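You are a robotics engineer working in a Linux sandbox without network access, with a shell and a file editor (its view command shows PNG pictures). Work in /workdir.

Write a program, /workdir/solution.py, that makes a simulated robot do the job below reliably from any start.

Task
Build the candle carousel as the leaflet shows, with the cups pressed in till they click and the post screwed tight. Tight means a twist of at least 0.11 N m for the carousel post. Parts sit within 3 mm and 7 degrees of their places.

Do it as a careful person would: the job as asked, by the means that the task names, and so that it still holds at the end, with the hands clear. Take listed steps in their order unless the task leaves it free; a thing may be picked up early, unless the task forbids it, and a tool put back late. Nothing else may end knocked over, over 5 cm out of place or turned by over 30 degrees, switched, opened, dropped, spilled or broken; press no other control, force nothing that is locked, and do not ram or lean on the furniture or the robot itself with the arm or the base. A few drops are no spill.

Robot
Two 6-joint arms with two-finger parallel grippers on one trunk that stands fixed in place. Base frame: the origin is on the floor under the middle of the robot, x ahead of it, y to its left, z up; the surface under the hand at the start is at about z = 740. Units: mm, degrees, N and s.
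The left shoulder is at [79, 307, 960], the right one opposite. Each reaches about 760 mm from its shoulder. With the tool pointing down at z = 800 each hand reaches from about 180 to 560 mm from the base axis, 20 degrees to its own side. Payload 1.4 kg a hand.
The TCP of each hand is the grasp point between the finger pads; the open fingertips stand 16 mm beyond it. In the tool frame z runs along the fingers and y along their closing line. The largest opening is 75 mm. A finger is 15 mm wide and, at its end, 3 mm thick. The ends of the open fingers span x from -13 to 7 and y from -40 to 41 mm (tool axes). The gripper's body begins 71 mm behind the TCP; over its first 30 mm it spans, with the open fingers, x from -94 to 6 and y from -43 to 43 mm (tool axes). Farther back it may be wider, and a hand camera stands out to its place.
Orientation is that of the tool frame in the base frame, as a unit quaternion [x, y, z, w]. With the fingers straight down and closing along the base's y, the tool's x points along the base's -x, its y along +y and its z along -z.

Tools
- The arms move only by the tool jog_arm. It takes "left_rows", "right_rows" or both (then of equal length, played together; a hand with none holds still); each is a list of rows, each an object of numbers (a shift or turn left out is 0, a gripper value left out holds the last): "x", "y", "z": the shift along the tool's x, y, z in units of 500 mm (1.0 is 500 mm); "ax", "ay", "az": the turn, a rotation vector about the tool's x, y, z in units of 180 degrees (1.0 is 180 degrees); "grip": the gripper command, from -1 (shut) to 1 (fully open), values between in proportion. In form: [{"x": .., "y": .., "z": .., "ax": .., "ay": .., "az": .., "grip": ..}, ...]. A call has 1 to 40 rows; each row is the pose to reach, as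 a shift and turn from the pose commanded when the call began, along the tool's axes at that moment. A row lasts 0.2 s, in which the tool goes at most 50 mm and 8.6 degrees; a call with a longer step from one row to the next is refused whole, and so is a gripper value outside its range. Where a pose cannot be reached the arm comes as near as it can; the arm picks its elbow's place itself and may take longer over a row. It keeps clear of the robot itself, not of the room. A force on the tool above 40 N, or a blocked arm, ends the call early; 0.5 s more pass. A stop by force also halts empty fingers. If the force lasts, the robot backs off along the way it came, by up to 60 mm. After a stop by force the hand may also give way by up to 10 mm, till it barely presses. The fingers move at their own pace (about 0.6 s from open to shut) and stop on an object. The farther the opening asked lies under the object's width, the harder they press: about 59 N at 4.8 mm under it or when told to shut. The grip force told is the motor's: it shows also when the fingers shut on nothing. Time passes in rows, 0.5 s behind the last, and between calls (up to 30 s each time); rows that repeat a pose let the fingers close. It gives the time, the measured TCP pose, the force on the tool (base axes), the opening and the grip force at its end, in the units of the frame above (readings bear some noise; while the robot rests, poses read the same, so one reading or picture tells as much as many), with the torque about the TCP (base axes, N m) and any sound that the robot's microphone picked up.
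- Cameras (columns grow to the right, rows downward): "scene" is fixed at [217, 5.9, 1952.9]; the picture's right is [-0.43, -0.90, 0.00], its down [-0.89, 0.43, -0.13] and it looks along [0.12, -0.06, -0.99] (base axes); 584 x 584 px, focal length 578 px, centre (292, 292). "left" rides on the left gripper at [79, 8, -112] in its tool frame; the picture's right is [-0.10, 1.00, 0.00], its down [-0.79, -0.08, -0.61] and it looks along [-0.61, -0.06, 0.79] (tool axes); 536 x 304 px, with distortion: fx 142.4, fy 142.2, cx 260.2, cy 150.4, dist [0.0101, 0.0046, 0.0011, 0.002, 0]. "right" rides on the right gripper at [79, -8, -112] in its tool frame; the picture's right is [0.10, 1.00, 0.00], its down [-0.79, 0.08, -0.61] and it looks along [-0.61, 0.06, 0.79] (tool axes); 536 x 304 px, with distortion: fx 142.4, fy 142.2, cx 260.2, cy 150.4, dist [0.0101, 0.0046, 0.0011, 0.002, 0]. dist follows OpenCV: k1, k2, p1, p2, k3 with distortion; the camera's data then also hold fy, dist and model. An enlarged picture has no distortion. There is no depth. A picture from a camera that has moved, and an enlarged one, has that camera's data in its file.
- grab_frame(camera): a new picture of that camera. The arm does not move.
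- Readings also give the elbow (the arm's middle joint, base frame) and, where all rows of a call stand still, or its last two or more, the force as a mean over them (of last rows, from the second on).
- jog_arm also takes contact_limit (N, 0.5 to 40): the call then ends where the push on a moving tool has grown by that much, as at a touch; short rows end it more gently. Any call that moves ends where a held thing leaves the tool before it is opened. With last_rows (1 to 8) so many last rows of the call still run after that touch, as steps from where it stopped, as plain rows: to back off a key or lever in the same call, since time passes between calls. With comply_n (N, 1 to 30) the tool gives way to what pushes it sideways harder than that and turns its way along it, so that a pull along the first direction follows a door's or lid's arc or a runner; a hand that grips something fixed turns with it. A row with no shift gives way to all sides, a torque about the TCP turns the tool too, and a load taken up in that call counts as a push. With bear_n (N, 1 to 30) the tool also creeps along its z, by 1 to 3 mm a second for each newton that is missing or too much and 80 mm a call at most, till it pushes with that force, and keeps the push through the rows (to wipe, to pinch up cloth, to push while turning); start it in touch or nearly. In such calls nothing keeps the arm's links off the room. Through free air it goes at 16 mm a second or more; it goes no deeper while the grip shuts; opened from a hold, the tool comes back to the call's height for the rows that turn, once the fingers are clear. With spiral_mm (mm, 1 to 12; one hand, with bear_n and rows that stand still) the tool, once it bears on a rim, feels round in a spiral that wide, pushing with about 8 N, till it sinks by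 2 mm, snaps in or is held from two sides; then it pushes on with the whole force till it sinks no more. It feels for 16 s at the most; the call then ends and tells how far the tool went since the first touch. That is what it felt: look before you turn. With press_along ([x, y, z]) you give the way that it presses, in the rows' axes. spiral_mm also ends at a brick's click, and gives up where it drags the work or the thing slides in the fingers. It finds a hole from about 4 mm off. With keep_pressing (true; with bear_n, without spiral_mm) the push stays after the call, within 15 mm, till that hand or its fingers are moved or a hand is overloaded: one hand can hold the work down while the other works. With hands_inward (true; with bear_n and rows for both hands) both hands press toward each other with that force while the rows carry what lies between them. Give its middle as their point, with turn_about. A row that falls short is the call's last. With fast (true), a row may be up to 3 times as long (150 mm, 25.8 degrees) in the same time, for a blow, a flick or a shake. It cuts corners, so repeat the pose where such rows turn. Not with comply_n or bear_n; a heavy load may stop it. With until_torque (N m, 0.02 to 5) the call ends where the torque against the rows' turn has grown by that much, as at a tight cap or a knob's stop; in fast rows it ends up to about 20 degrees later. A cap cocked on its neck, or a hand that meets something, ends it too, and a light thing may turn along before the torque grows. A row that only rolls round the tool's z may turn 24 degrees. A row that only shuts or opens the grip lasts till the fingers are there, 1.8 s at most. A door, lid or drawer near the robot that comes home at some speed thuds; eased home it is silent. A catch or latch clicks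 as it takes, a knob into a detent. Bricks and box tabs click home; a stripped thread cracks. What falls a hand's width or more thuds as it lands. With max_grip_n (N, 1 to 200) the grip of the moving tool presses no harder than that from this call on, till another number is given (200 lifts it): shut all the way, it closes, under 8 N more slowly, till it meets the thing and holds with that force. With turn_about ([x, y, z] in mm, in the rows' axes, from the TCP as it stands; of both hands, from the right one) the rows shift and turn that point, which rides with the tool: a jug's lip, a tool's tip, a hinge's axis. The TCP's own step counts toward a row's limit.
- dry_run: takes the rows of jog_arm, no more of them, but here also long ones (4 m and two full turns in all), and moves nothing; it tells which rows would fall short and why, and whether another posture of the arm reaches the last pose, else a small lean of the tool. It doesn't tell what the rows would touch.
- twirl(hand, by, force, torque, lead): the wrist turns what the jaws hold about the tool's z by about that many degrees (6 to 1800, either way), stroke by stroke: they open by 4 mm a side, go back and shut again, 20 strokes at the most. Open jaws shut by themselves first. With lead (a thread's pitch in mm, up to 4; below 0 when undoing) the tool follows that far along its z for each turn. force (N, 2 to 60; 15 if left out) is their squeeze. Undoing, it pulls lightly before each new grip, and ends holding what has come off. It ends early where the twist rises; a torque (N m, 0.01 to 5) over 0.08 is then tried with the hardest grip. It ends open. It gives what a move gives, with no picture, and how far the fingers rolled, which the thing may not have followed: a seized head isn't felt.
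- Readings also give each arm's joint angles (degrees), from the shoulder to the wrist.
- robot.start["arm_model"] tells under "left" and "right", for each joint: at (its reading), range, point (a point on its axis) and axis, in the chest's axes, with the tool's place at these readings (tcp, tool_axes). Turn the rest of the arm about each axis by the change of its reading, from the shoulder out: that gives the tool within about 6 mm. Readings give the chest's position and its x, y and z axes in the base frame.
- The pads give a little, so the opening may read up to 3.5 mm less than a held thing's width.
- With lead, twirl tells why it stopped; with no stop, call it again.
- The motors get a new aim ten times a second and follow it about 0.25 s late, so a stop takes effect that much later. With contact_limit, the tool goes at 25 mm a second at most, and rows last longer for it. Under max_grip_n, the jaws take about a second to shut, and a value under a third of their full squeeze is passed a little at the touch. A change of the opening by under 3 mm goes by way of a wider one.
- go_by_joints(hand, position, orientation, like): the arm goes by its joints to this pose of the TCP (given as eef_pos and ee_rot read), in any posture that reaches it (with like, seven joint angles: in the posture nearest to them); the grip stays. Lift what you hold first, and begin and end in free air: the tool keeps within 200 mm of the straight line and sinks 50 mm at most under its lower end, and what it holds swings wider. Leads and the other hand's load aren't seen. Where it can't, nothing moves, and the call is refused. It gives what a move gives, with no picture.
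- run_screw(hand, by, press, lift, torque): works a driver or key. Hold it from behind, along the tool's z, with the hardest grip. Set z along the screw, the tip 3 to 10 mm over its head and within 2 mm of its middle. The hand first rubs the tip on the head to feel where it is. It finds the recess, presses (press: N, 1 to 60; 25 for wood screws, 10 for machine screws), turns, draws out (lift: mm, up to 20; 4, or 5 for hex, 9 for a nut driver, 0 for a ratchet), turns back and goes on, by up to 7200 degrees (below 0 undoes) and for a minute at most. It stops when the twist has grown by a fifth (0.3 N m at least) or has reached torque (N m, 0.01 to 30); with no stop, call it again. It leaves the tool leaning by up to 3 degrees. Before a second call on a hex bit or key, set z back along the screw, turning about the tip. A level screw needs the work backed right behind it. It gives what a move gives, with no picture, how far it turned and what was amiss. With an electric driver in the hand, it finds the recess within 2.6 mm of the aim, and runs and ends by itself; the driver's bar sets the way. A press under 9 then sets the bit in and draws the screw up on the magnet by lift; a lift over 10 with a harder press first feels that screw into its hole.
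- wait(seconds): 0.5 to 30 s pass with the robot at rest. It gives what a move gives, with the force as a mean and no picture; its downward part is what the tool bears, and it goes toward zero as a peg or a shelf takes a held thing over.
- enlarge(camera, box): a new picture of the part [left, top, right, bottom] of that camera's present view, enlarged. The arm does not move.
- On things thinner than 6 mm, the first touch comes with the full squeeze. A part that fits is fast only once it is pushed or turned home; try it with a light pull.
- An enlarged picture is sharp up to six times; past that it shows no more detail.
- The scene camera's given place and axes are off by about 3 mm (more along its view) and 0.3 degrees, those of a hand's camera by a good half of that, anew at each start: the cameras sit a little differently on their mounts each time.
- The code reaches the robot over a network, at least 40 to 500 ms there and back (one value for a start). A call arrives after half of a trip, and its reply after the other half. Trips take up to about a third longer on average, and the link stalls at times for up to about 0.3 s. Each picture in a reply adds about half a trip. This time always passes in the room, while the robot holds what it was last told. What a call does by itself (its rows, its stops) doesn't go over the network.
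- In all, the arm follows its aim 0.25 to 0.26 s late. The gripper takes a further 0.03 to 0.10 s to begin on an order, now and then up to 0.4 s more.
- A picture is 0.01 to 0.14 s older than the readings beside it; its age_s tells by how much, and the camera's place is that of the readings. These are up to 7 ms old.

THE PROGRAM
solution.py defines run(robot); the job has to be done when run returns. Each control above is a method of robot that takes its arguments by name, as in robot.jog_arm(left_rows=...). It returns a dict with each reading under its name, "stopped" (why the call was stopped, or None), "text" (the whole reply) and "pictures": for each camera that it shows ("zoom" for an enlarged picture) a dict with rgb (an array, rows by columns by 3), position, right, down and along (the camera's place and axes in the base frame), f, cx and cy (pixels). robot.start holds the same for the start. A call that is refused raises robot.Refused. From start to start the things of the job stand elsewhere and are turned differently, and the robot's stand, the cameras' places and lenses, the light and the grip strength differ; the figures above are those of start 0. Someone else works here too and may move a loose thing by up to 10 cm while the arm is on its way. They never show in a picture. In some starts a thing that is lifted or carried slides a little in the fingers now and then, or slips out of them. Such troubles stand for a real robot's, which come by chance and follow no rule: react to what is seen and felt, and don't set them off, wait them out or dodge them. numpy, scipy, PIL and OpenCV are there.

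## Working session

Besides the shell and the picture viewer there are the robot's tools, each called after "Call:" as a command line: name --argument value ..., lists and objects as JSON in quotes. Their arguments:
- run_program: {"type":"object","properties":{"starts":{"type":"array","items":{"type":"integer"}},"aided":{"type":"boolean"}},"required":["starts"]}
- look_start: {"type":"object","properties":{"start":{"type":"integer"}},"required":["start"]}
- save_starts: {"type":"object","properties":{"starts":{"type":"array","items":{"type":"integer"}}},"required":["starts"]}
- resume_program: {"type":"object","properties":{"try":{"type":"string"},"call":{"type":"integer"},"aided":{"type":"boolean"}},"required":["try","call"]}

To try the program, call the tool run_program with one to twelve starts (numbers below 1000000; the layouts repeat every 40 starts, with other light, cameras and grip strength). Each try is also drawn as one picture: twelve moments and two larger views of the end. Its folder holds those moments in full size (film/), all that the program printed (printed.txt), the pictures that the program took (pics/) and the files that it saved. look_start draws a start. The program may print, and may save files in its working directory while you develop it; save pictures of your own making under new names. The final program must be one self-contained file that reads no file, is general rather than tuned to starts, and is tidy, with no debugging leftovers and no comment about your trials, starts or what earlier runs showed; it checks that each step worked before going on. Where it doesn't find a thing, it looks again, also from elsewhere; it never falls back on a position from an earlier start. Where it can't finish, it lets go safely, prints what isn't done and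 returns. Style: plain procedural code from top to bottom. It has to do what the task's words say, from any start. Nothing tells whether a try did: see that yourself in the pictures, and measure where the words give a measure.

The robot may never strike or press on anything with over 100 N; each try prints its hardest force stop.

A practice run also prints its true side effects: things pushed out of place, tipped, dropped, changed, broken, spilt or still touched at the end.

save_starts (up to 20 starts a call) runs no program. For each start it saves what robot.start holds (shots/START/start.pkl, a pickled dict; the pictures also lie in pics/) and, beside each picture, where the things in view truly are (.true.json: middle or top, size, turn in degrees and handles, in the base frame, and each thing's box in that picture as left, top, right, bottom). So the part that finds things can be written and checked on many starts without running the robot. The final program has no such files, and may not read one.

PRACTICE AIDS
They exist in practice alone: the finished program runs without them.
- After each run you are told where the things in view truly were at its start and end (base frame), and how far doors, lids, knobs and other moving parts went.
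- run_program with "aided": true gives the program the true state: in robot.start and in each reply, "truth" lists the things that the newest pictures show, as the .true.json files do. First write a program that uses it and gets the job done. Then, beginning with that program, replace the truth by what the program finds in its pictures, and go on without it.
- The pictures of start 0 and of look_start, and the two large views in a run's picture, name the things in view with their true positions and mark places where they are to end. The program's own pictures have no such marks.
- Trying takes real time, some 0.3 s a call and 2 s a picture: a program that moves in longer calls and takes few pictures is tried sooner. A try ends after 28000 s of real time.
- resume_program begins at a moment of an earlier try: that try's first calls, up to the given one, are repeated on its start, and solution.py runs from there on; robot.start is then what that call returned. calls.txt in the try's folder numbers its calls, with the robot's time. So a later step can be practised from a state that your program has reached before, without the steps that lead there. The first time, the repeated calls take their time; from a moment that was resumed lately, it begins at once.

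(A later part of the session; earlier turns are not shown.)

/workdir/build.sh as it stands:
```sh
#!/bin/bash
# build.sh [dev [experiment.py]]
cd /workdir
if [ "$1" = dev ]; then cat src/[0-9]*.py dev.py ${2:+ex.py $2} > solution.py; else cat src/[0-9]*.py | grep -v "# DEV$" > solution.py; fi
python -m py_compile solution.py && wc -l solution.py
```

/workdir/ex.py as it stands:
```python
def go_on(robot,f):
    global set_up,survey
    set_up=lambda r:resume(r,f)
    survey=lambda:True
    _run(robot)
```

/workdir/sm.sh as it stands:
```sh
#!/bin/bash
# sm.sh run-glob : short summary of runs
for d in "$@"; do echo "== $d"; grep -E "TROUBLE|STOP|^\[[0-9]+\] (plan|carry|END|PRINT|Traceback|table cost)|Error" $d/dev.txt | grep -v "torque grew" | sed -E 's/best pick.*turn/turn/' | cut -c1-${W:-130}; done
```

```bash
cd /workdir; W=170 ./sm.sh runs/041_start44; cat /tmp/sim_a.txt
```

```text
== runs/041_start44
[971] plan vane left 99 pick 43 onward 96 finish inf turn 0 tilts 10 77
[984] table cost 72.0 [291.83  45.13 748.2 ] 180.0 77.0
[994] plan vane right 58 pick 12 onward 53 finish 53 turn -105.0 tilts 22 55
[1008] plan vane right 57 pick 22 onward 71 finish 71 turn -15.0 tilts 15 62
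[1023] plan vane right 57 pick 17 onward 62 finish 62 turn 0.0 tilts 15 62
[1033] table cost 55.0 [327.68 123.47 746.2 ] 140.0 77.0
[1051] plan vane right 105 pick 5 onward 253 finish inf turn 0 tilts 5 90
[1061] table cost 232.0 [ 259.61 -524.79  749.  ] 60.0 90.0
[1070] plan vane right 75 pick 18 onward 214 finish inf turn 0 tilts 21 110
[1082] table cost 189.0 [ 248.72 -496.94  758.5 ] -0.0 144.0
[1092] plan vane right 86 pick 68 onward 116 finish inf turn 0 tilts 48 168
[1104] table cost 95.0 [ 247.83 -403.97  759.1 ] 0.0 131.0
[1114] plan vane right 7 pick 19 onward 51 finish 51 turn 0.0 tilts 39 38
[1177] PRINT The carousel is built.
[1177] END real 1806 s cpu 127 s rss 352
0 ok c807 p21 t4 127s moved-cup drop-hub T:right_arm_was_stopped:_held_thing_
1 ok c825 p22 t6 150s drop-vane T:right_arm_was_stopped:_held_thing_
2 ok c828 p17 t7 88s moved-base T:base_is_not_where_it_was_seen
3 ok c762 p21 t5 129s moved-vane
4 ok c851 p22 t4 141s moved-vane drop-vane T:right_arm_was_stopped:_held_thing_
5 ok c763 p20 t5 117s moved-vane
6 ok c813 p21 t4 125s 
7 ok c816 p20 t8 139s moved-base
8 ok c851 p22 t7 160s drop-vane T:left_arm_was_stopped:_held_thing_l nudge-vane moved-vane
9 ok c1017 p28 t5 162s moved-hub drop-vane T:right_arm_was_stopped:_held_thing_
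10 ok c854 p22 t5 170s moved-cup moved-base*2 T:hub_is_not_where_it_was_seen*2 drop-vane T:right_arm_was_stopped:_held_thing_
11 ok c864 p21 t5 138s 
```

```bash
cd /workdir && ./build.sh dev && mkdir -p old && rm -rf old/src_042 && cp -r src old/src_042 && df -h /workdir | tail -1 && pgrep -fa sim.py
```

```text
2330 solution.py
/dev/vda        252G   12G   71G  14% /
```

Call:
run_program --starts '[20,21,22,23,24,25,26,27,28,29]'

```text
start 20: the program ran to its end; ended at 1795 s after 943 calls; force stops 0; side effects: none; picture: runs/042_start20/film.png
truly, at the start (base frame, mm): carousel base middle [456.0, -116.0, 756.0], turned -89.0 degrees; small red candle middle [559.0, 282.0, 788.0], turned -87.0 degrees; small red candle middle [561.0, 242.0, 788.0], turned -87.0 degrees; small red candle middle [563.0, 202.0, 788.0], turned -87.0 degrees; small red candle middle [565.0, 162.0, 788.0], turned -87.0 degrees; rotor hub middle [280.0, -312.0, 762.0], turned -89.0 degrees; rotor vane middle [580.0, 19.0, 750.0], turned -17.0 degrees; rotor vane middle [530.0, -286.0, 762.0], turned 117.0 degrees; rotor vane middle [422.0, -343.0, 750.0], turned -111.0 degrees; rotor vane middle [499.0, -484.0, 763.0], turned 16.0 degrees; rotor vane middle [607.0, -434.0, 750.0], turned 24.0 degrees; rotor vane middle [365.0, -445.0, 750.0], turned -88.0 degrees; candle cup middle [316.0, 196.0, 754.0], turned -125.0 degrees; candle cup middle [341.0, 44.0, 754.0], turned 122.0 degrees; candle cup middle [382.0, 194.0, 754.0], turned -6.0 degrees; candle cup middle [396.0, 270.0, 754.0], turned -84.0 degrees
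truly, at the end (base frame, mm): carousel base middle [313.0, -92.0, 756.0], turned -72.0 degrees; small red candle middle [257.0, -64.0, 807.0], turned 108.0 degrees; small red candle middle [285.0, -147.0, 807.0], turned 17.0 degrees; small red candle middle [368.0, -120.0, 807.0], turned 91.0 degrees; small red candle middle [341.0, -37.0, 807.0], turned 47.0 degrees; rotor hub middle [313.0, -92.0, 946.0], turned 70.0 degrees; rotor vane middle [291.0, -153.0, 945.0], turned -110.0 degrees; rotor vane middle [249.0, -103.0, 945.0], turned -170.0 degrees; rotor vane middle [354.0, -141.0, 945.0], turned -50.0 degrees; rotor vane middle [376.0, -81.0, 945.0], turned 10.0 degrees; rotor vane middle [335.0, -31.0, 945.0], turned 70.0 degrees; rotor vane middle [271.0, -42.0, 945.0], turned 130.0 degrees; candle cup middle [341.0, -37.0, 768.0], turned 14.0 degrees; candle cup middle [368.0, -120.0, 768.0], turned 109.0 degrees; candle cup middle [285.0, -147.0, 768.0], turned -58.0 degrees; candle cup middle [257.0, -64.0, 768.0], turned -37.0 degrees
The carousel is built.

start 21: the program ran to its end; ended at 2213 s after 1016 calls; force stops 0; side effects: none; picture: runs/042_start21/film.png
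truly, at the start (base frame, mm): carousel base middle [410.0, -10.0, 756.0], turned -90.0 degrees; small red candle middle [434.0, 308.0, 788.0], turned -107.0 degrees; small red candle middle [422.0, 270.0, 788.0], turned -107.0 degrees; small red candle middle [411.0, 232.0, 788.0], turned -107.0 degrees; small red candle middle [400.0, 193.0, 788.0], turned -107.0 degrees; rotor hub middle [249.0, -235.0, 762.0], turned -66.0 degrees; rotor vane middle [536.0, -96.0, 750.0], turned -114.0 degrees; rotor vane middle [342.0, -459.0, 750.0], turned 179.0 degrees; rotor vane middle [260.0, -362.0, 750.0], turned 171.0 degrees; rotor vane middle [290.0, -97.0, 750.0], turned -119.0 degrees; rotor vane middle [508.0, -225.0, 750.0], turned -149.0 degrees; rotor vane middle [453.0, -494.0, 750.0], turned -92.0 degrees; candle cup middle [576.0, 461.0, 754.0], turned -145.0 degrees; candle cup middle [569.0, 146.0, 754.0], turned 9.0 degrees; candle cup middle [657.0, 271.0, 754.0], turned 128.0 degrees; candle cup middle [269.0, 23.0, 754.0], turned 87.0 degrees
truly, at the end (base frame, mm): carousel base middle [325.0, 1.0, 756.0], turned -89.0 degrees; small red candle middle [280.0, 44.0, 807.0], turned -44.0 degrees; small red candle middle [369.0, -42.0, 807.0], turned -149.0 degrees; small red candle middle [368.0, 46.0, 807.0], turned -59.0 degrees; small red candle middle [282.0, -43.0, 807.0], turned -120.0 degrees; rotor hub middle [325.0, 1.0, 946.0], turned -168.0 degrees; rotor vane middle [262.0, -13.0, 945.0], turned -168.0 degrees; rotor vane middle [388.0, 15.0, 945.0], turned 12.0 degrees; rotor vane middle [345.0, 63.0, 945.0], turned 72.0 degrees; rotor vane middle [305.0, -60.0, 945.0], turned -108.0 degrees; rotor vane middle [282.0, 49.0, 945.0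], turned 132.0 degrees; rotor vane middle [368.0, -47.0, 945.0], turned -48.0 degrees; candle cup middle [368.0, 46.0, 768.0], turned 8.0 degrees; candle cup middle [282.0, -43.0, 768.0], turned 116.0 degrees; candle cup middle [369.0, -42.0, 768.0], turned 38.0 degrees; candle cup middle [280.0, 44.0, 768.0], turned 87.0 degrees
The carousel is built.

start 22: the program ran to its end; ended at 2208 s after 1114 calls; force stops 0; side effects: none; picture: runs/042_start22/film.png
truly, at the start (base frame, mm): carousel base middle [510.0, 40.0, 756.0], turned -90.0 degrees; small red candle middle [552.0, 373.0, 788.0], turned -101.0 degrees; small red candle middle [544.0, 334.0, 788.0], turned -101.0 degrees; small red candle middle [536.0, 294.0, 788.0], turned -101.0 degrees; small red candle middle [528.0, 255.0, 788.0], turned -101.0 degrees; rotor hub middle [410.0, -150.0, 762.0], turned 108.0 degrees; rotor vane middle [363.0, -14.0, 750.0], turned -24.0 degrees; rotor vane middle [663.0, -154.0, 750.0], turned -76.0 degrees; rotor vane middle [642.0, -26.0, 750.0], turned 91.0 degrees; rotor vane middle [402.0, -308.0, 750.0], turned 130.0 degrees; rotor vane middle [580.0, -449.0, 750.0], turned -42.0 degrees; rotor vane middle [618.0, -235.0, 750.0], turned -18.0 degrees; candle cup middle [347.0, 180.0, 754.0], turned -152.0 degrees; candle cup middle [530.0, 493.0, 754.0], turned -157.0 degrees; candle cup middle [422.0, 390.0, 754.0], turned 32.0 degrees; candle cup middle [649.0, 222.0, 754.0], turned 7.0 degrees
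truly, at the end (base frame, mm): carousel base middle [374.0, 210.0, 756.0], turned -43.0 degrees; small red candle middle [312.0, 207.0, 807.0], turned -118.0 degrees; small red candle middle [436.0, 212.0, 807.0], turned -117.0 degrees; rotor hub middle [374.0, 210.0, 946.0], turned -23.0 degrees; rotor vane middle [366.0, 274.0, 945.0], turned 97.0 degrees; rotor vane middle [426.0, 249.0, 945.0], turned 37.0 degrees; rotor vane middle [314.0, 235.0, 945.0], turned 157.0 degrees; rotor vane middle [382.0, 146.0, 944.0], turned -83.0 degrees; rotor vane middle [322.0, 171.0, 944.0], turned -143.0 degrees; rotor vane middle [433.0, 184.0, 945.0], turned -23.0 degrees; candle cup middle [312.0, 208.0, 768.0], turned -12.0 degrees; candle cup middle [436.0, 212.0, 768.0], turned -85.0 degrees; candle cup middle [372.0, 272.0, 768.0], turned 113.0 degrees; carousel post middle [374.0, 210.0, 859.0], turned 62.0 degrees; candle rack middle [531.0, 284.0, 754.0], turned -101.0 degrees; vane rack middle [520.0, -250.0, 753.0], turned -90.0 degrees
The carousel is built.

start 23: the program ran to its end; ended at 1766 s after 912 calls; force stops 0; side effects: none; picture: runs/042_start23/film.png
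truly, at the start (base frame, mm): carousel base middle [526.0, -146.0, 756.0], turned 78.0 degrees; small red candle middle [527.0, 193.0, 788.0], turned -92.0 degrees; small red candle middle [526.0, 153.0, 788.0], turned -92.0 degrees; small red candle middle [525.0, 113.0, 788.0], turned -92.0 degrees; small red candle middle [524.0, 73.0, 788.0], turned -92.0 degrees; rotor hub middle [335.0, -277.0, 762.0], turned 31.0 degrees; rotor vane middle [334.0, -399.0, 750.0], turned -11.0 degrees; rotor vane middle [387.0, -533.0, 750.0], turned 60.0 degrees; rotor vane middle [586.0, -376.0, 750.0], turned 62.0 degrees; rotor vane middle [549.0, -503.0, 750.0], turned 12.0 degrees; rotor vane middle [301.0, -501.0, 750.0], turned 150.0 degrees; rotor vane middle [443.0, -636.0, 750.0], turned -34.0 degrees; candle cup middle [632.0, 128.0, 754.0], turned 156.0 degrees; candle cup middle [325.0, -88.0, 754.0], turned -128.0 degrees; candle cup middle [430.0, 34.0, 754.0], turned -85.0 degrees; candle cup middle [326.0, 112.0, 754.0], turned 17.0 degrees
truly, at the end (base frame, mm): carousel base middle [315.0, 7.0, 756.0], turned 105.0 degrees; small red candle middle [261.0, 38.0, 807.0], turned -121.0 degrees; small red candle middle [369.0, -24.0, 807.0], turned -135.0 degrees; small red candle middle [284.0, -47.0, 807.0], turned 119.0 degrees; small red candle middle [346.0, 61.0, 807.0], turned 75.0 degrees; rotor hub middle [315.0, 7.0, 946.0], turned 174.0 degrees; rotor vane middle [278.0, -46.0, 945.0], turned -126.0 degrees; rotor vane middle [353.0, 59.0, 945.0], turned 54.0 degrees; rotor vane middle [251.0, 13.0, 945.0], turned 174.0 degrees; rotor vane middle [380.0, 1.0, 945.0], turned -6.0 degrees; rotor vane middle [288.0, 66.0, 945.0], turned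 114.0 degrees; rotor vane middle [342.0, -52.0, 945.0], turned -66.0 degrees; candle cup middle [284.0, -47.0, 768.0], turned -15.0 degrees; candle cup middle [369.0, -24.0, 768.0], turned -131.0 degrees; candle cup middle [346.0, 61.0, 768.0], turned -117.0 degrees; candle cup middle [261.0, 38.0, 768.0], turned 116.0 degrees
The carousel is built.

start 24: the program ran to its end; ended at 2712 s after 1417 calls; force stops 2, the hardest at 44 N; side effects: none; picture: runs/042_start24/film.png
truly, at the start (base frame, mm): carousel base middle [291.0, -28.0, 756.0], turned 92.0 degrees; small red candle middle [468.0, 328.0, 788.0], turned -111.0 degrees; small red candle middle [454.0, 290.0, 788.0], turned -111.0 degrees; small red candle middle [439.0, 253.0, 788.0], turned -111.0 degrees; small red candle middle [425.0, 215.0, 788.0], turned -111.0 degrees; rotor hub middle [250.0, -225.0, 762.0], turned 166.0 degrees; rotor vane middle [232.0, 104.0, 750.0], turned 146.0 degrees; rotor vane middle [403.0, -225.0, 770.0], turned 0.0 degrees; rotor vane middle [474.0, -169.0, 750.0], turned 72.0 degrees; rotor vane middle [244.0, -364.0, 750.0], turned 106.0 degrees; rotor vane middle [475.0, -287.0, 750.0], turned -112.0 degrees; rotor vane middle [469.0, -418.0, 750.0], turned 167.0 degrees; candle cup middle [232.0, 271.0, 754.0], turned 160.0 degrees; candle cup middle [243.0, 360.0, 754.0], turned 172.0 degrees; candle cup middle [494.0, 24.0, 754.0], turned -29.0 degrees; carousel post middle [406.0, 164.0, 845.0], turned -111.0 degrees
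truly, at the end (base frame, mm): carousel base middle [287.0, -33.0, 756.0], turned 94.0 degrees; small red candle middle [334.0, -74.0, 807.0], turned -108.0 degrees; small red candle middle [246.0, -80.0, 808.0], turned 36.0 degrees; small red candle middle [241.0, 8.0, 807.0], turned 121.0 degrees; small red candle middle [328.0, 14.0, 807.0], turned -32.0 degrees; rotor hub middle [287.0, -33.0, 946.0], turned 72.0 degrees; rotor vane middle [266.0, -94.0, 944.0], turned -109.0 degrees; rotor vane middle [224.0, -46.0, 945.0], turned -169.0 degrees; rotor vane middle [244.0, 16.0, 945.0], turned 132.0 degrees; rotor vane middle [350.0, -20.0, 945.0], turned 11.0 degrees; rotor vane middle [308.0, 29.0, 945.0], turned 72.0 degrees; rotor vane middle [330.0, -81.0, 944.0], turned -48.0 degrees; candle cup middle [246.0, -79.0, 769.0], turned -101.0 degrees; candle cup middle [334.0, -74.0, 768.0], turned 129.0 degrees; candle cup middle [328.0, 14.0, 768.0], turned 27.0 degrees; candle cup middle [241.0, 8.0, 768.0], turned 112.0 degrees
The carousel is built.

start 25: the program ran to its end; ended at 2240 s after 1128 calls; force stops 0; side effects: none; picture: runs/042_start25/film.png
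truly, at the start (base frame, mm): carousel base middle [324.0, -161.0, 756.0], turned 2.0 degrees; small red candle middle [478.0, 184.0, 788.0], turned -87.0 degrees; small red candle middle [480.0, 144.0, 788.0], turned -87.0 degrees; small red candle middle [482.0, 104.0, 788.0], turned -87.0 degrees; small red candle middle [484.0, 64.0, 788.0], turned -87.0 degrees; rotor hub middle [254.0, -429.0, 762.0], turned -155.0 degrees; rotor vane middle [475.0, -227.0, 750.0], turned 101.0 degrees; rotor vane middle [491.0, -350.0, 750.0], turned 62.0 degrees; rotor vane middle [317.0, -540.0, 750.0], turned 53.0 degrees; rotor vane middle [444.0, -460.0, 750.0], turned -60.0 degrees; rotor vane middle [216.0, -296.0, 750.0], turned -31.0 degrees; rotor vane middle [395.0, -648.0, 750.0], turned 12.0 degrees; candle cup middle [315.0, 143.0, 754.0], turned -149.0 degrees; candle cup middle [339.0, 320.0, 754.0], turned -175.0 degrees; candle cup middle [239.0, 20.0, 754.0], turned 123.0 degrees; candle cup middle [419.0, 279.0, 754.0], turned 53.0 degrees
truly, at the end (base frame, mm): carousel base middle [305.0, 3.0, 756.0], turned 5.0 degrees; small red candle middle [345.0, 50.0, 807.0], turned -99.0 degrees; small red candle middle [266.0, -45.0, 807.0], turned -70.0 degrees; small red candle middle [353.0, -37.0, 807.0], turned -130.0 degrees; rotor hub middle [305.0, 2.0, 946.0], turned -98.0 degrees; rotor vane middle [296.0, -62.0, 945.0], turned -99.0 degrees; rotor vane middle [245.0, -22.0, 945.0], turned -158.0 degrees; rotor vane middle [315.0, 66.0, 945.0], turned 82.0 degrees; rotor vane middle [255.0, 43.0, 945.0], turned 142.0 degrees; rotor vane middle [356.0, -37.0, 945.0], turned -36.0 degrees; rotor vane middle [365.0, 26.0, 945.0], turned 22.0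 degrees; candle cup middle [353.0, -37.0, 768.0], turned 65.0 degrees; candle cup middle [266.0, -45.0, 768.0], turned 96.0 degrees; candle cup middle [257.0, 42.0, 768.0], turned 139.0 degrees; candle cup middle [345.0, 50.0, 768.0], turned 55.0 degrees; carousel post middle [305.0, 3.0, 859.0], turned 93.0 degrees
The carousel is built.

start 26: the program ran to its end; ended at 1471 s after 828 calls; force stops 0; side effects: none; picture: runs/042_start26/film.png
truly, at the start (base frame, mm): carousel base middle [323.0, -52.0, 756.0], turned -111.0 degrees; small red candle middle [404.0, 297.0, 788.0], turned -91.0 degrees; small red candle middle [403.0, 257.0, 788.0], turned -91.0 degrees; small red candle middle [403.0, 217.0, 788.0], turned -91.0 degrees; small red candle middle [402.0, 177.0, 788.0], turned -91.0 degrees; rotor hub middle [254.0, -289.0, 762.0], turned -32.0 degrees; rotor vane middle [455.0, -265.0, 750.0], turned -25.0 degrees; rotor vane middle [237.0, -421.0, 750.0], turned 123.0 degrees; rotor vane middle [461.0, -485.0, 750.0], turned -31.0 degrees; rotor vane middle [488.0, -575.0, 750.0], turned -29.0 degrees; rotor vane middle [364.0, -617.0, 750.0], turned 151.0 degrees; rotor vane middle [323.0, -452.0, 750.0], turned 68.0 degrees; candle cup middle [480.0, 113.0, 754.0], turned -62.0 degrees; candle cup middle [238.0, 184.0, 754.0], turned 100.0 degrees; candle cup middle [265.0, 125.0, 754.0], turned -8.0 degrees; candle cup middle [553.0, -135.0, 754.0], turned -173.0 degrees
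truly, at the end (base frame, mm): carousel base middle [323.0, -52.0, 756.0], turned -109.0 degrees; small red candle middle [350.0, -108.0, 807.0], turned 162.0 degrees; small red candle middle [297.0, 4.0, 807.0], turned -33.0 degrees; small red candle middle [380.0, -25.0, 807.0], turned -78.0 degrees; small red candle middle [268.0, -79.0, 807.0], turned -168.0 degrees; rotor hub middle [323.0, -52.0, 946.0], turned -47.0 degrees; rotor vane middle [279.0, -5.0, 945.0], turned 133.0 degrees; rotor vane middle [342.0, 10.0, 945.0], turned 73.0 degrees; rotor vane middle [367.0, -99.0, 945.0], turned -47.0 degrees; rotor vane middle [304.0, -114.0, 945.0], turned -107.0 degrees; rotor vane middle [260.0, -67.0, 944.0], turned -167.0 degrees; rotor vane middle [386.0, -38.0, 945.0], turned 13.0 degrees; candle cup middle [268.0, -79.0, 768.0], turned -174.0 degrees; candle cup middle [350.0, -108.0, 768.0], turned 149.0 degrees; candle cup middle [379.0, -25.0, 768.0], turned 18.0 degrees; candle cup middle [297.0, 4.0, 768.0], turned 109.0 degrees
The carousel is built.

start 27: the program ran to its end; ended at 1906 s after 990 calls; force stops 0; side effects: none; picture: runs/042_start27/film.png
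truly, at the start (base frame, mm): carousel base middle [396.0, -48.0, 756.0], turned 20.0 degrees; small red candle middle [382.0, 294.0, 788.0], turned -76.0 degrees; small red candle middle [392.0, 255.0, 788.0], turned -76.0 degrees; small red candle middle [402.0, 216.0, 788.0], turned -76.0 degrees; small red candle middle [411.0, 178.0, 788.0], turned -76.0 degrees; rotor hub middle [326.0, -258.0, 762.0], turned 93.0 degrees; rotor vane middle [453.0, -225.0, 770.0], turned 0.0 degrees; rotor vane middle [543.0, -271.0, 750.0], turned 35.0 degrees; rotor vane middle [265.0, -426.0, 750.0], turned 153.0 degrees; rotor vane middle [343.0, -480.0, 750.0], turned 153.0 degrees; rotor vane middle [483.0, -439.0, 750.0], turned -135.0 degrees; rotor vane middle [393.0, -565.0, 750.0], turned 155.0 degrees; candle cup middle [346.0, 412.0, 754.0], turned 167.0 degrees; candle cup middle [230.0, 220.0, 754.0], turned -46.0 degrees; candle cup middle [504.0, 384.0, 754.0], turned 47.0 degrees; candle cup middle [519.0, 258.0, 754.0], turned 120.0 degrees
truly, at the end (base frame, mm): carousel base middle [316.0, -40.0, 756.0], turned 37.0 degrees; small red candle middle [255.0, -31.0, 807.0], turned -172.0 degrees; small red candle middle [307.0, -102.0, 807.0], turned 157.0 degrees; small red candle middle [325.0, 21.0, 807.0], turned -38.0 degrees; small red candle middle [377.0, -48.0, 807.0], turned -98.0 degrees; rotor hub middle [316.0, -40.0, 946.0], turned -56.0 degrees; rotor vane middle [280.0, 14.0, 944.0], turned 124.0 degrees; rotor vane middle [344.0, 18.0, 945.0], turned 64.0 degrees; rotor vane middle [380.0, -35.0, 945.0], turned 4.0 degrees; rotor vane middle [287.0, -98.0, 945.0], turned -116.0 degrees; rotor vane middle [352.0, -94.0, 945.0],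 turned -56.0 degrees; candle cup middle [255.0, -32.0, 768.0], turned 52.0 degrees; candle cup middle [324.0, 21.0, 768.0], turned -13.0 degrees; candle cup middle [308.0, -102.0, 768.0], turned -96.0 degrees; candle cup middle [377.0, -49.0, 768.0], turned 87.0 degrees; carousel post middle [316.0, -40.0, 859.0], turned -99.0 degrees
The carousel is built.

start 28: the program ran to its end; ended at 2140 s after 1115 calls; force stops 0; side effects: none; picture: runs/042_start28/film.png
truly, at the start (base frame, mm): carousel base middle [503.0, -39.0, 756.0], turned 115.0 degrees; small red candle middle [484.0, 327.0, 788.0], turned -102.0 degrees; small red candle middle [476.0, 287.0, 788.0], turned -102.0 degrees; small red candle middle [467.0, 248.0, 788.0], turned -102.0 degrees; small red candle middle [459.0, 209.0, 788.0], turned -102.0 degrees; rotor hub middle [307.0, -235.0, 762.0], turned -81.0 degrees; rotor vane middle [601.0, -422.0, 750.0], turned -135.0 degrees; rotor vane middle [299.0, -97.0, 750.0], turned 85.0 degrees; rotor vane middle [342.0, -410.0, 750.0], turned 98.0 degrees; rotor vane middle [493.0, -567.0, 750.0], turned -158.0 degrees; rotor vane middle [459.0, -204.0, 763.0], turned -156.0 degrees; rotor vane middle [395.0, -507.0, 750.0], turned 152.0 degrees; candle cup middle [585.0, 255.0, 754.0], turned 87.0 degrees; candle cup middle [370.0, 321.0, 754.0], turned 101.0 degrees; candle cup middle [336.0, 144.0, 754.0], turned -110.0 degrees; candle cup middle [479.0, 414.0, 754.0], turned 24.0 degrees
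truly, at the end (base frame, mm): carousel base middle [361.0, 52.0, 756.0], turned -35.0 degrees; small red candle middle [372.0, -9.0, 807.0], turned 145.0 degrees; small red candle middle [422.0, 63.0, 807.0], turned -110.0 degrees; small red candle middle [300.0, 41.0, 807.0], turned 160.0 degrees; rotor hub middle [361.0, 52.0, 946.0], turned -44.0 degrees; rotor vane middle [314.0, 96.0, 945.0], turned 136.0 degrees; rotor vane middle [346.0, -11.0, 945.0], turned -104.0 degrees; rotor vane middle [299.0, 34.0, 945.0], turned -164.0 degrees; rotor vane middle [423.0, 70.0, 945.0], turned 16.0 degrees; rotor vane middle [408.0, 8.0, 946.0], turned -42.0 degrees; rotor vane middle [376.0, 115.0, 944.0], turned 76.0 degrees; candle cup middle [350.0, 113.0, 768.0], turned 26.0 degrees; candle cup middle [422.0, 63.0, 768.0], turned 161.0 degrees; candle cup middle [300.0, 41.0, 768.0], turned 169.0 degrees; candle cup middle [372.0, -9.0, 768.0], turned -138.0 degrees; carousel post middle [361.0, 52.0, 859.0], turned 102.0 degrees
The carousel is built.

start 29: the program ran to its end; ended at 2033 s after 1057 calls; force stops 0; side effects: none; picture: runs/042_start29/film.png
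truly, at the start (base frame, mm): carousel base middle [346.0, -92.0, 756.0], turned -87.0 degrees; small red candle middle [556.0, 246.0, 788.0], turned -81.0 degrees; small red candle middle [562.0, 207.0, 788.0], turned -81.0 degrees; small red candle middle [568.0, 167.0, 788.0], turned -81.0 degrees; small red candle middle [574.0, 128.0, 788.0], turned -81.0 degrees; rotor hub middle [365.0, -287.0, 762.0], turned 108.0 degrees; rotor vane middle [533.0, -201.0, 750.0], turned 95.0 degrees; rotor vane middle [546.0, -529.0, 750.0], turned 149.0 degrees; rotor vane middle [540.0, -108.0, 750.0], turned -172.0 degrees; rotor vane middle [328.0, -420.0, 750.0], turned 147.0 degrees; rotor vane middle [537.0, -433.0, 752.0], turned 132.0 degrees; rotor vane middle [537.0, -597.0, 750.0], turned 33.0 degrees; candle cup middle [382.0, 88.0, 754.0], turned 52.0 degrees; candle cup middle [375.0, 216.0, 754.0], turned -25.0 degrees; candle cup middle [507.0, -27.0, 754.0], turned -101.0 degrees; candle cup middle [275.0, 52.0, 754.0], turned 159.0 degrees
truly, at the end (base frame, mm): carousel base middle [331.0, -58.0, 756.0], turned -75.0 degrees; small red candle middle [300.0, -112.0, 807.0], turned -134.0 degrees; small red candle middle [278.0, -27.0, 807.0], turned 104.0 degrees; small red candle middle [384.0, -89.0, 807.0], turned 106.0 degrees; small red candle middle [362.0, -4.0, 807.0], turned 91.0 degrees; rotor hub middle [331.0, -58.0, 946.0], turned -110.0 degrees; rotor vane middle [353.0, 3.0, 945.0], turned 70.0 degrees; rotor vane middle [267.0, -69.0, 944.0], turned -170.0 degrees; rotor vane middle [289.0, -8.0, 945.0], turned 130.0 degrees; rotor vane middle [395.0, -47.0, 945.0], turned 10.0 degrees; rotor vane middle [372.0, -108.0, 945.0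], turned -50.0 degrees; rotor vane middle [308.0, -119.0, 944.0], turned -110.0 degrees; candle cup middle [362.0, -4.0, 768.0], turned 79.0 degrees; candle cup middle [300.0, -112.0, 768.0], turned -162.0 degrees; candle cup middle [277.0, -27.0, 768.0], turned 38.0 degrees; candle cup middle [385.0, -89.0, 768.0], turned 131.0 degrees
The carousel is built.
```

```bash
cd /workdir; W=170 ./sm.sh runs/042_start24; for s in 20 21 22 23 25 26 27 28 29; do echo "== $s"; grep -E "TROUBLE|STOP|nudge|Traceback|END" runs/042_start$s/dev.txt | grep -v "torque against" | cut -c1-200; done
```

```text
== runs/042_start24
[87] carry right [290.12 -32.61] [340. -40.] 180.0
[93] TROUBLE something is in the way of the right hand 
[100] plan vane right 54 pick 11 onward 0 finish 0 turn 0.0 tilts 10 85
[161] plan post left 35 pick 6 onward 74 finish inf turn 0 tilts 6 90
[171] TROUBLE the fingers missed the post 
[177] plan post left 26 pick 4 onward 75 finish 235 turn 0 tilts 7 90
[189] TROUBLE the fingers missed the post 
[196] plan post left 8 pick 31 onward 19 finish 19 turn 0.0 tilts 60 30
[200] TROUBLE the post is not where it was seen 
[208] plan post left 28 pick 29 onward 46 finish 46 turn 0.0 tilts 22 75
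[213] TROUBLE the post is not where it was seen 
[248] plan post left 28 pick 22 onward 46 finish 46 turn 0.0 tilts 24 75
[263] TROUBLE the work is out of the left arm's reach 
[265] table cost 48.0 [348.59 228.59 751.5 ] -133.0 90.0
[278] plan post right 28 pick 30 onward 42 finish 42 turn 0.0 tilts 26 75
[294] TROUBLE the base is not where it was seen 
[306] TROUBLE the base is not where it was seen 
[311] table cost 55.0 [ 528.59 -128.59  751.5 ] -135.0 90.0
[327] plan post left 18 pick 10 onward 45 finish 45 turn 0.0 tilts 16 75
[341] table cost 42.0 [ 280. -180.  740.] -135.0 0.0
[351] plan post right 3 pick 7 onward 6 finish 6 turn 0.0 tilts 20 20
[529] plan cup left 5 pick 0 onward 4 finish 4 turn 0.0 tilts 2 0
[593] plan cup left 1 pick 8 onward 19 finish 19 turn 0.0 tilts 5 40
[622] STOP jog_arm stopped in row 2 (left hand): the force on the tool passed its limit at 44 N (the readings are from after the stop); the commanded pose is now the meas
[622] TROUBLE the left arm was stopped: stopped in row 2 (left hand): the force on the tool passed its limit at 44 N (the readings are from after the stop); the commanded
[640] STOP jog_arm stopped in row 3 (left hand): the force on the tool passed its limit at 40 N (the readings are from after the stop); the commanded pose is now the meas
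[640] TROUBLE the left arm was stopped: stopped in row 3 (left hand): the force on the tool passed its limit at 40 N (the readings are from after the stop); the commanded
[658] plan cup left 5 pick 1 onward 4 finish 4 turn 0.0 tilts 2 0
[690] plan cup left 4 pick 2 onward 7 finish 7 turn 0.0 tilts 10 10
[745] plan candle left 19 pick 32 onward 28 finish 28 turn 0.0 tilts 24 60
[834] plan candle left 19 pick 49 onward 28 finish 28 turn 0.0 tilts 31 60
[848] TROUBLE the cup is not where it was seen 
[891] plan candle left 19 pick 19 onward 30 finish 30 turn 0.0 tilts 28 60
[964] plan candle left 17 pick 12 onward 79 finish inf turn 0 tilts 12 90
[976] table cost 54.0 [457.   60.  746.5] -90.0 90.0
[985] plan candle right 19 pick 20 onward 31 finish 31 turn 0.0 tilts 27 60
[1006] TROUBLE the cup is not where it was seen 
[1036] plan hub right 3 pick 3 onward 7 finish 7 turn 0.0 tilts 20 20
[1077] plan vane right 55 pick 1 onward 79 finish inf turn 0 tilts 3 77
[1087] table cost 54.0 [428.53   9.87 746.2 ] 60.0 77.0
[1099] plan vane left 58 pick 10 onward 41 finish 41 turn 0.0 tilts 21 55
[1133] plan vane right 40 pick 10 onward 22 finish 22 turn 0.0 tilts 12 15
[1168] plan vane right 58 pick 10 onward 41 finish 41 turn 0.0 tilts 21 55
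[1200] plan vane right 100 pick 2 onward 90 finish inf turn 0 tilts 6 77
[1211] table cost 65.0 [ 248.53 -530.13  746.2 ] 60.0 77.0
[1220] plan vane right 58 pick 10 onward 51 finish 51 turn 60.0 tilts 21 55
[1234] plan vane right 58 pick 10 onward 42 finish 42 turn 0.0 tilts 21 55
[1287] plan vane right 100 pick 2 onward 90 finish inf turn 0 tilts 7 77
[1298] table cost 65.0 [ 248.53 -530.13  746.2 ] 60.0 77.0
[1307] plan vane right 58 pick 10 onward 51 finish 51 turn 45.0 tilts 21 55
[1323] plan vane right 58 pick 9 onward 41 finish 41 turn 0.0 tilts 21 55
[1360] plan vane right 8 pick 13 onward 67 finish 67 turn 0.0 tilts 30 45
[1370] table cost 74.0 [ 291.66 -506.07  746.2 ] 160.0 77.0
[1417] PRINT The carousel is built.
[1417] END real 3630 s cpu 576 s rss 535
== 20
[229] STOP jog_arm stopped in row 3 (right hand): the torque grew by the amount asked; the commanded pose is now the measured one
[239] STOP jog_arm stopped in row 3 (right hand): the torque grew by the amount asked; the commanded pose is now the measured one
[292] STOP jog_arm stopped in row 10 (left hand): the held thing left the tool; the commanded pose is now the measured one
[292] TROUBLE the left arm was stopped: stopped in row 10 (left hand): the held thing left the tool; the commanded pose is now the measured one 
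[943] END real 2129 s cpu 322 s rss 422
== 21
[269] STOP jog_arm stopped in row 34 (right hand): the torque grew by the amount asked; the commanded pose is now the measured one
[278] STOP jog_arm stopped in row 5 (right hand): the torque grew by the amount asked; the commanded pose is now the measured one
[1016] END real 2600 s cpu 366 s rss 439
== 22
[294] STOP jog_arm stopped in row 16 (left hand): the torque grew by the amount asked; the commanded pose is now the measured one
[303] STOP jog_arm stopped in row 3 (left hand): the torque grew by the amount asked; the commanded pose is now the measured one
[489] STOP jog_arm stopped in row 11 (right hand): the arm was blocked; the commanded pose is now the measured one
[489] TROUBLE the right arm was stopped: stopped in row 11 (right hand): the arm was blocked; the commanded pose is now the measured one 
[1114] END real 2635 s cpu 384 s rss 458
== 23
[223] STOP jog_arm stopped in row 17 (right hand): the torque grew by the amount asked; the commanded pose is now the measured one
[912] END real 2118 s cpu 320 s rss 458
== 25
[92] nudge vane [ 195.71 -303.04  750.15] right cost 8 pick then 20 180 300.0 28 -15
[101] nudge vane [ 190.34 -317.52  749.47] right cost 29 pick then 22 180 330.0 36 -15
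[230] STOP jog_arm stopped in row 34 (right hand): the torque grew by the amount asked; the commanded pose is now the measured one
[239] STOP jog_arm stopped in row 17 (right hand): the torque grew by the amount asked; the commanded pose is now the measured one
[579] nudge vane [ 188.71 -315.04  749.65] right cost 14 pick then 24 180 300.0 20 -30
[589] nudge vane [ 184.8  -333.2   749.89] right cost 14 pick then 70 180 300.0 20 -30
[598] nudge vane [ 183.75 -351.55  750.35] right cost 15 pick then 70 180 300.0 20 -30
[608] nudge vane [ 180.79 -366.93  750.45] right cost 15 pick then 72 180 300.0 20 -30
[617] nudge vane [ 179.14 -383.99  750.31] right cost 16 pick then 74 180 300.0 20 -30
[626] nudge vane [ 178.06 -402.66  750.53] right cost 18 pick then 78 180 300.0 20 -30
[642] nudge vane [ 169.94 -411.08  751.76] right cost 62 pick then 102 180 300.0 20 -15
[653] nudge vane [ 169.86 -418.54  751.18] right cost 53 pick then 153 180 300.0 20 -15
[662] nudge vane [ 167.76 -435.54  751.92] right cost 15 pick then 120 180 30.0 28 -30
[673] nudge vane [ 173.44 -427.45  751.64] right cost 51 pick then 125 180 300.0 20 -15
[686] TROUBLE the vane is not where it was seen 
[695] TROUBLE the vane is not where it was seen 
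[706] TROUBLE the vane is not where it was seen 
[807] TROUBLE the vane is not where it was seen 
[984] TROUBLE the vane is not where it was seen 
[993] TROUBLE the vane is not where it was seen 
[1002] TROUBLE the vane is not where it was seen 
[1011] TROUBLE the vane is not where it was seen 
[1020] TROUBLE the vane is not where it was seen 
[1029] TROUBLE the vane is not where it was seen 
[1034] nudge vane [ 170.88 -459.49  751.87] right cost 14 pick then 3 180 120.0 28 -30
[1128] END real 2778 s cpu 501 s rss 438
== 26
[200] STOP jog_arm stopped in row 10 (right hand): the torque grew by the amount asked; the commanded pose is now the measured one
[209] STOP jog_arm stopped in row 10 (right hand): the torque grew by the amount asked; the commanded pose is now the measured one
[828] END real 1860 s cpu 310 s rss 423
== 27
[204] STOP jog_arm stopped in row 31 (right hand): the torque grew by the amount asked; the commanded pose is now the measured one
[213] STOP jog_arm stopped in row 3 (right hand): the torque grew by the amount asked; the commanded pose is now the measured one
[843] TROUBLE a vane was not found 
[879] TROUBLE a vane was not found 
[990] END real 2581 s cpu 481 s rss 418
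== 28
[172] TROUBLE no way was found to take the post to its place 
[176] TROUBLE no way was found to take the post to its place 
[186] TROUBLE the post is not where it was seen 
[192] TROUBLE no way was found to take the post to its place 
[392] STOP jog_arm stopped in row 25 (left hand): the torque grew by the amount asked; the commanded pose is now the measured one
[411] STOP jog_arm stopped in row 12 (left hand): the torque grew by the amount asked; the commanded pose is now the measured one
[830] TROUBLE no free way for the right arm 
[1115] END real 2744 s cpu 504 s rss 656
== 29
[232] STOP jog_arm stopped in row 32 (right hand): the torque grew by the amount asked; the commanded pose is now the measured one
[468] TROUBLE the cup does not go into its seat 
[1057] END real 2656 s cpu 399 s rss 418
```

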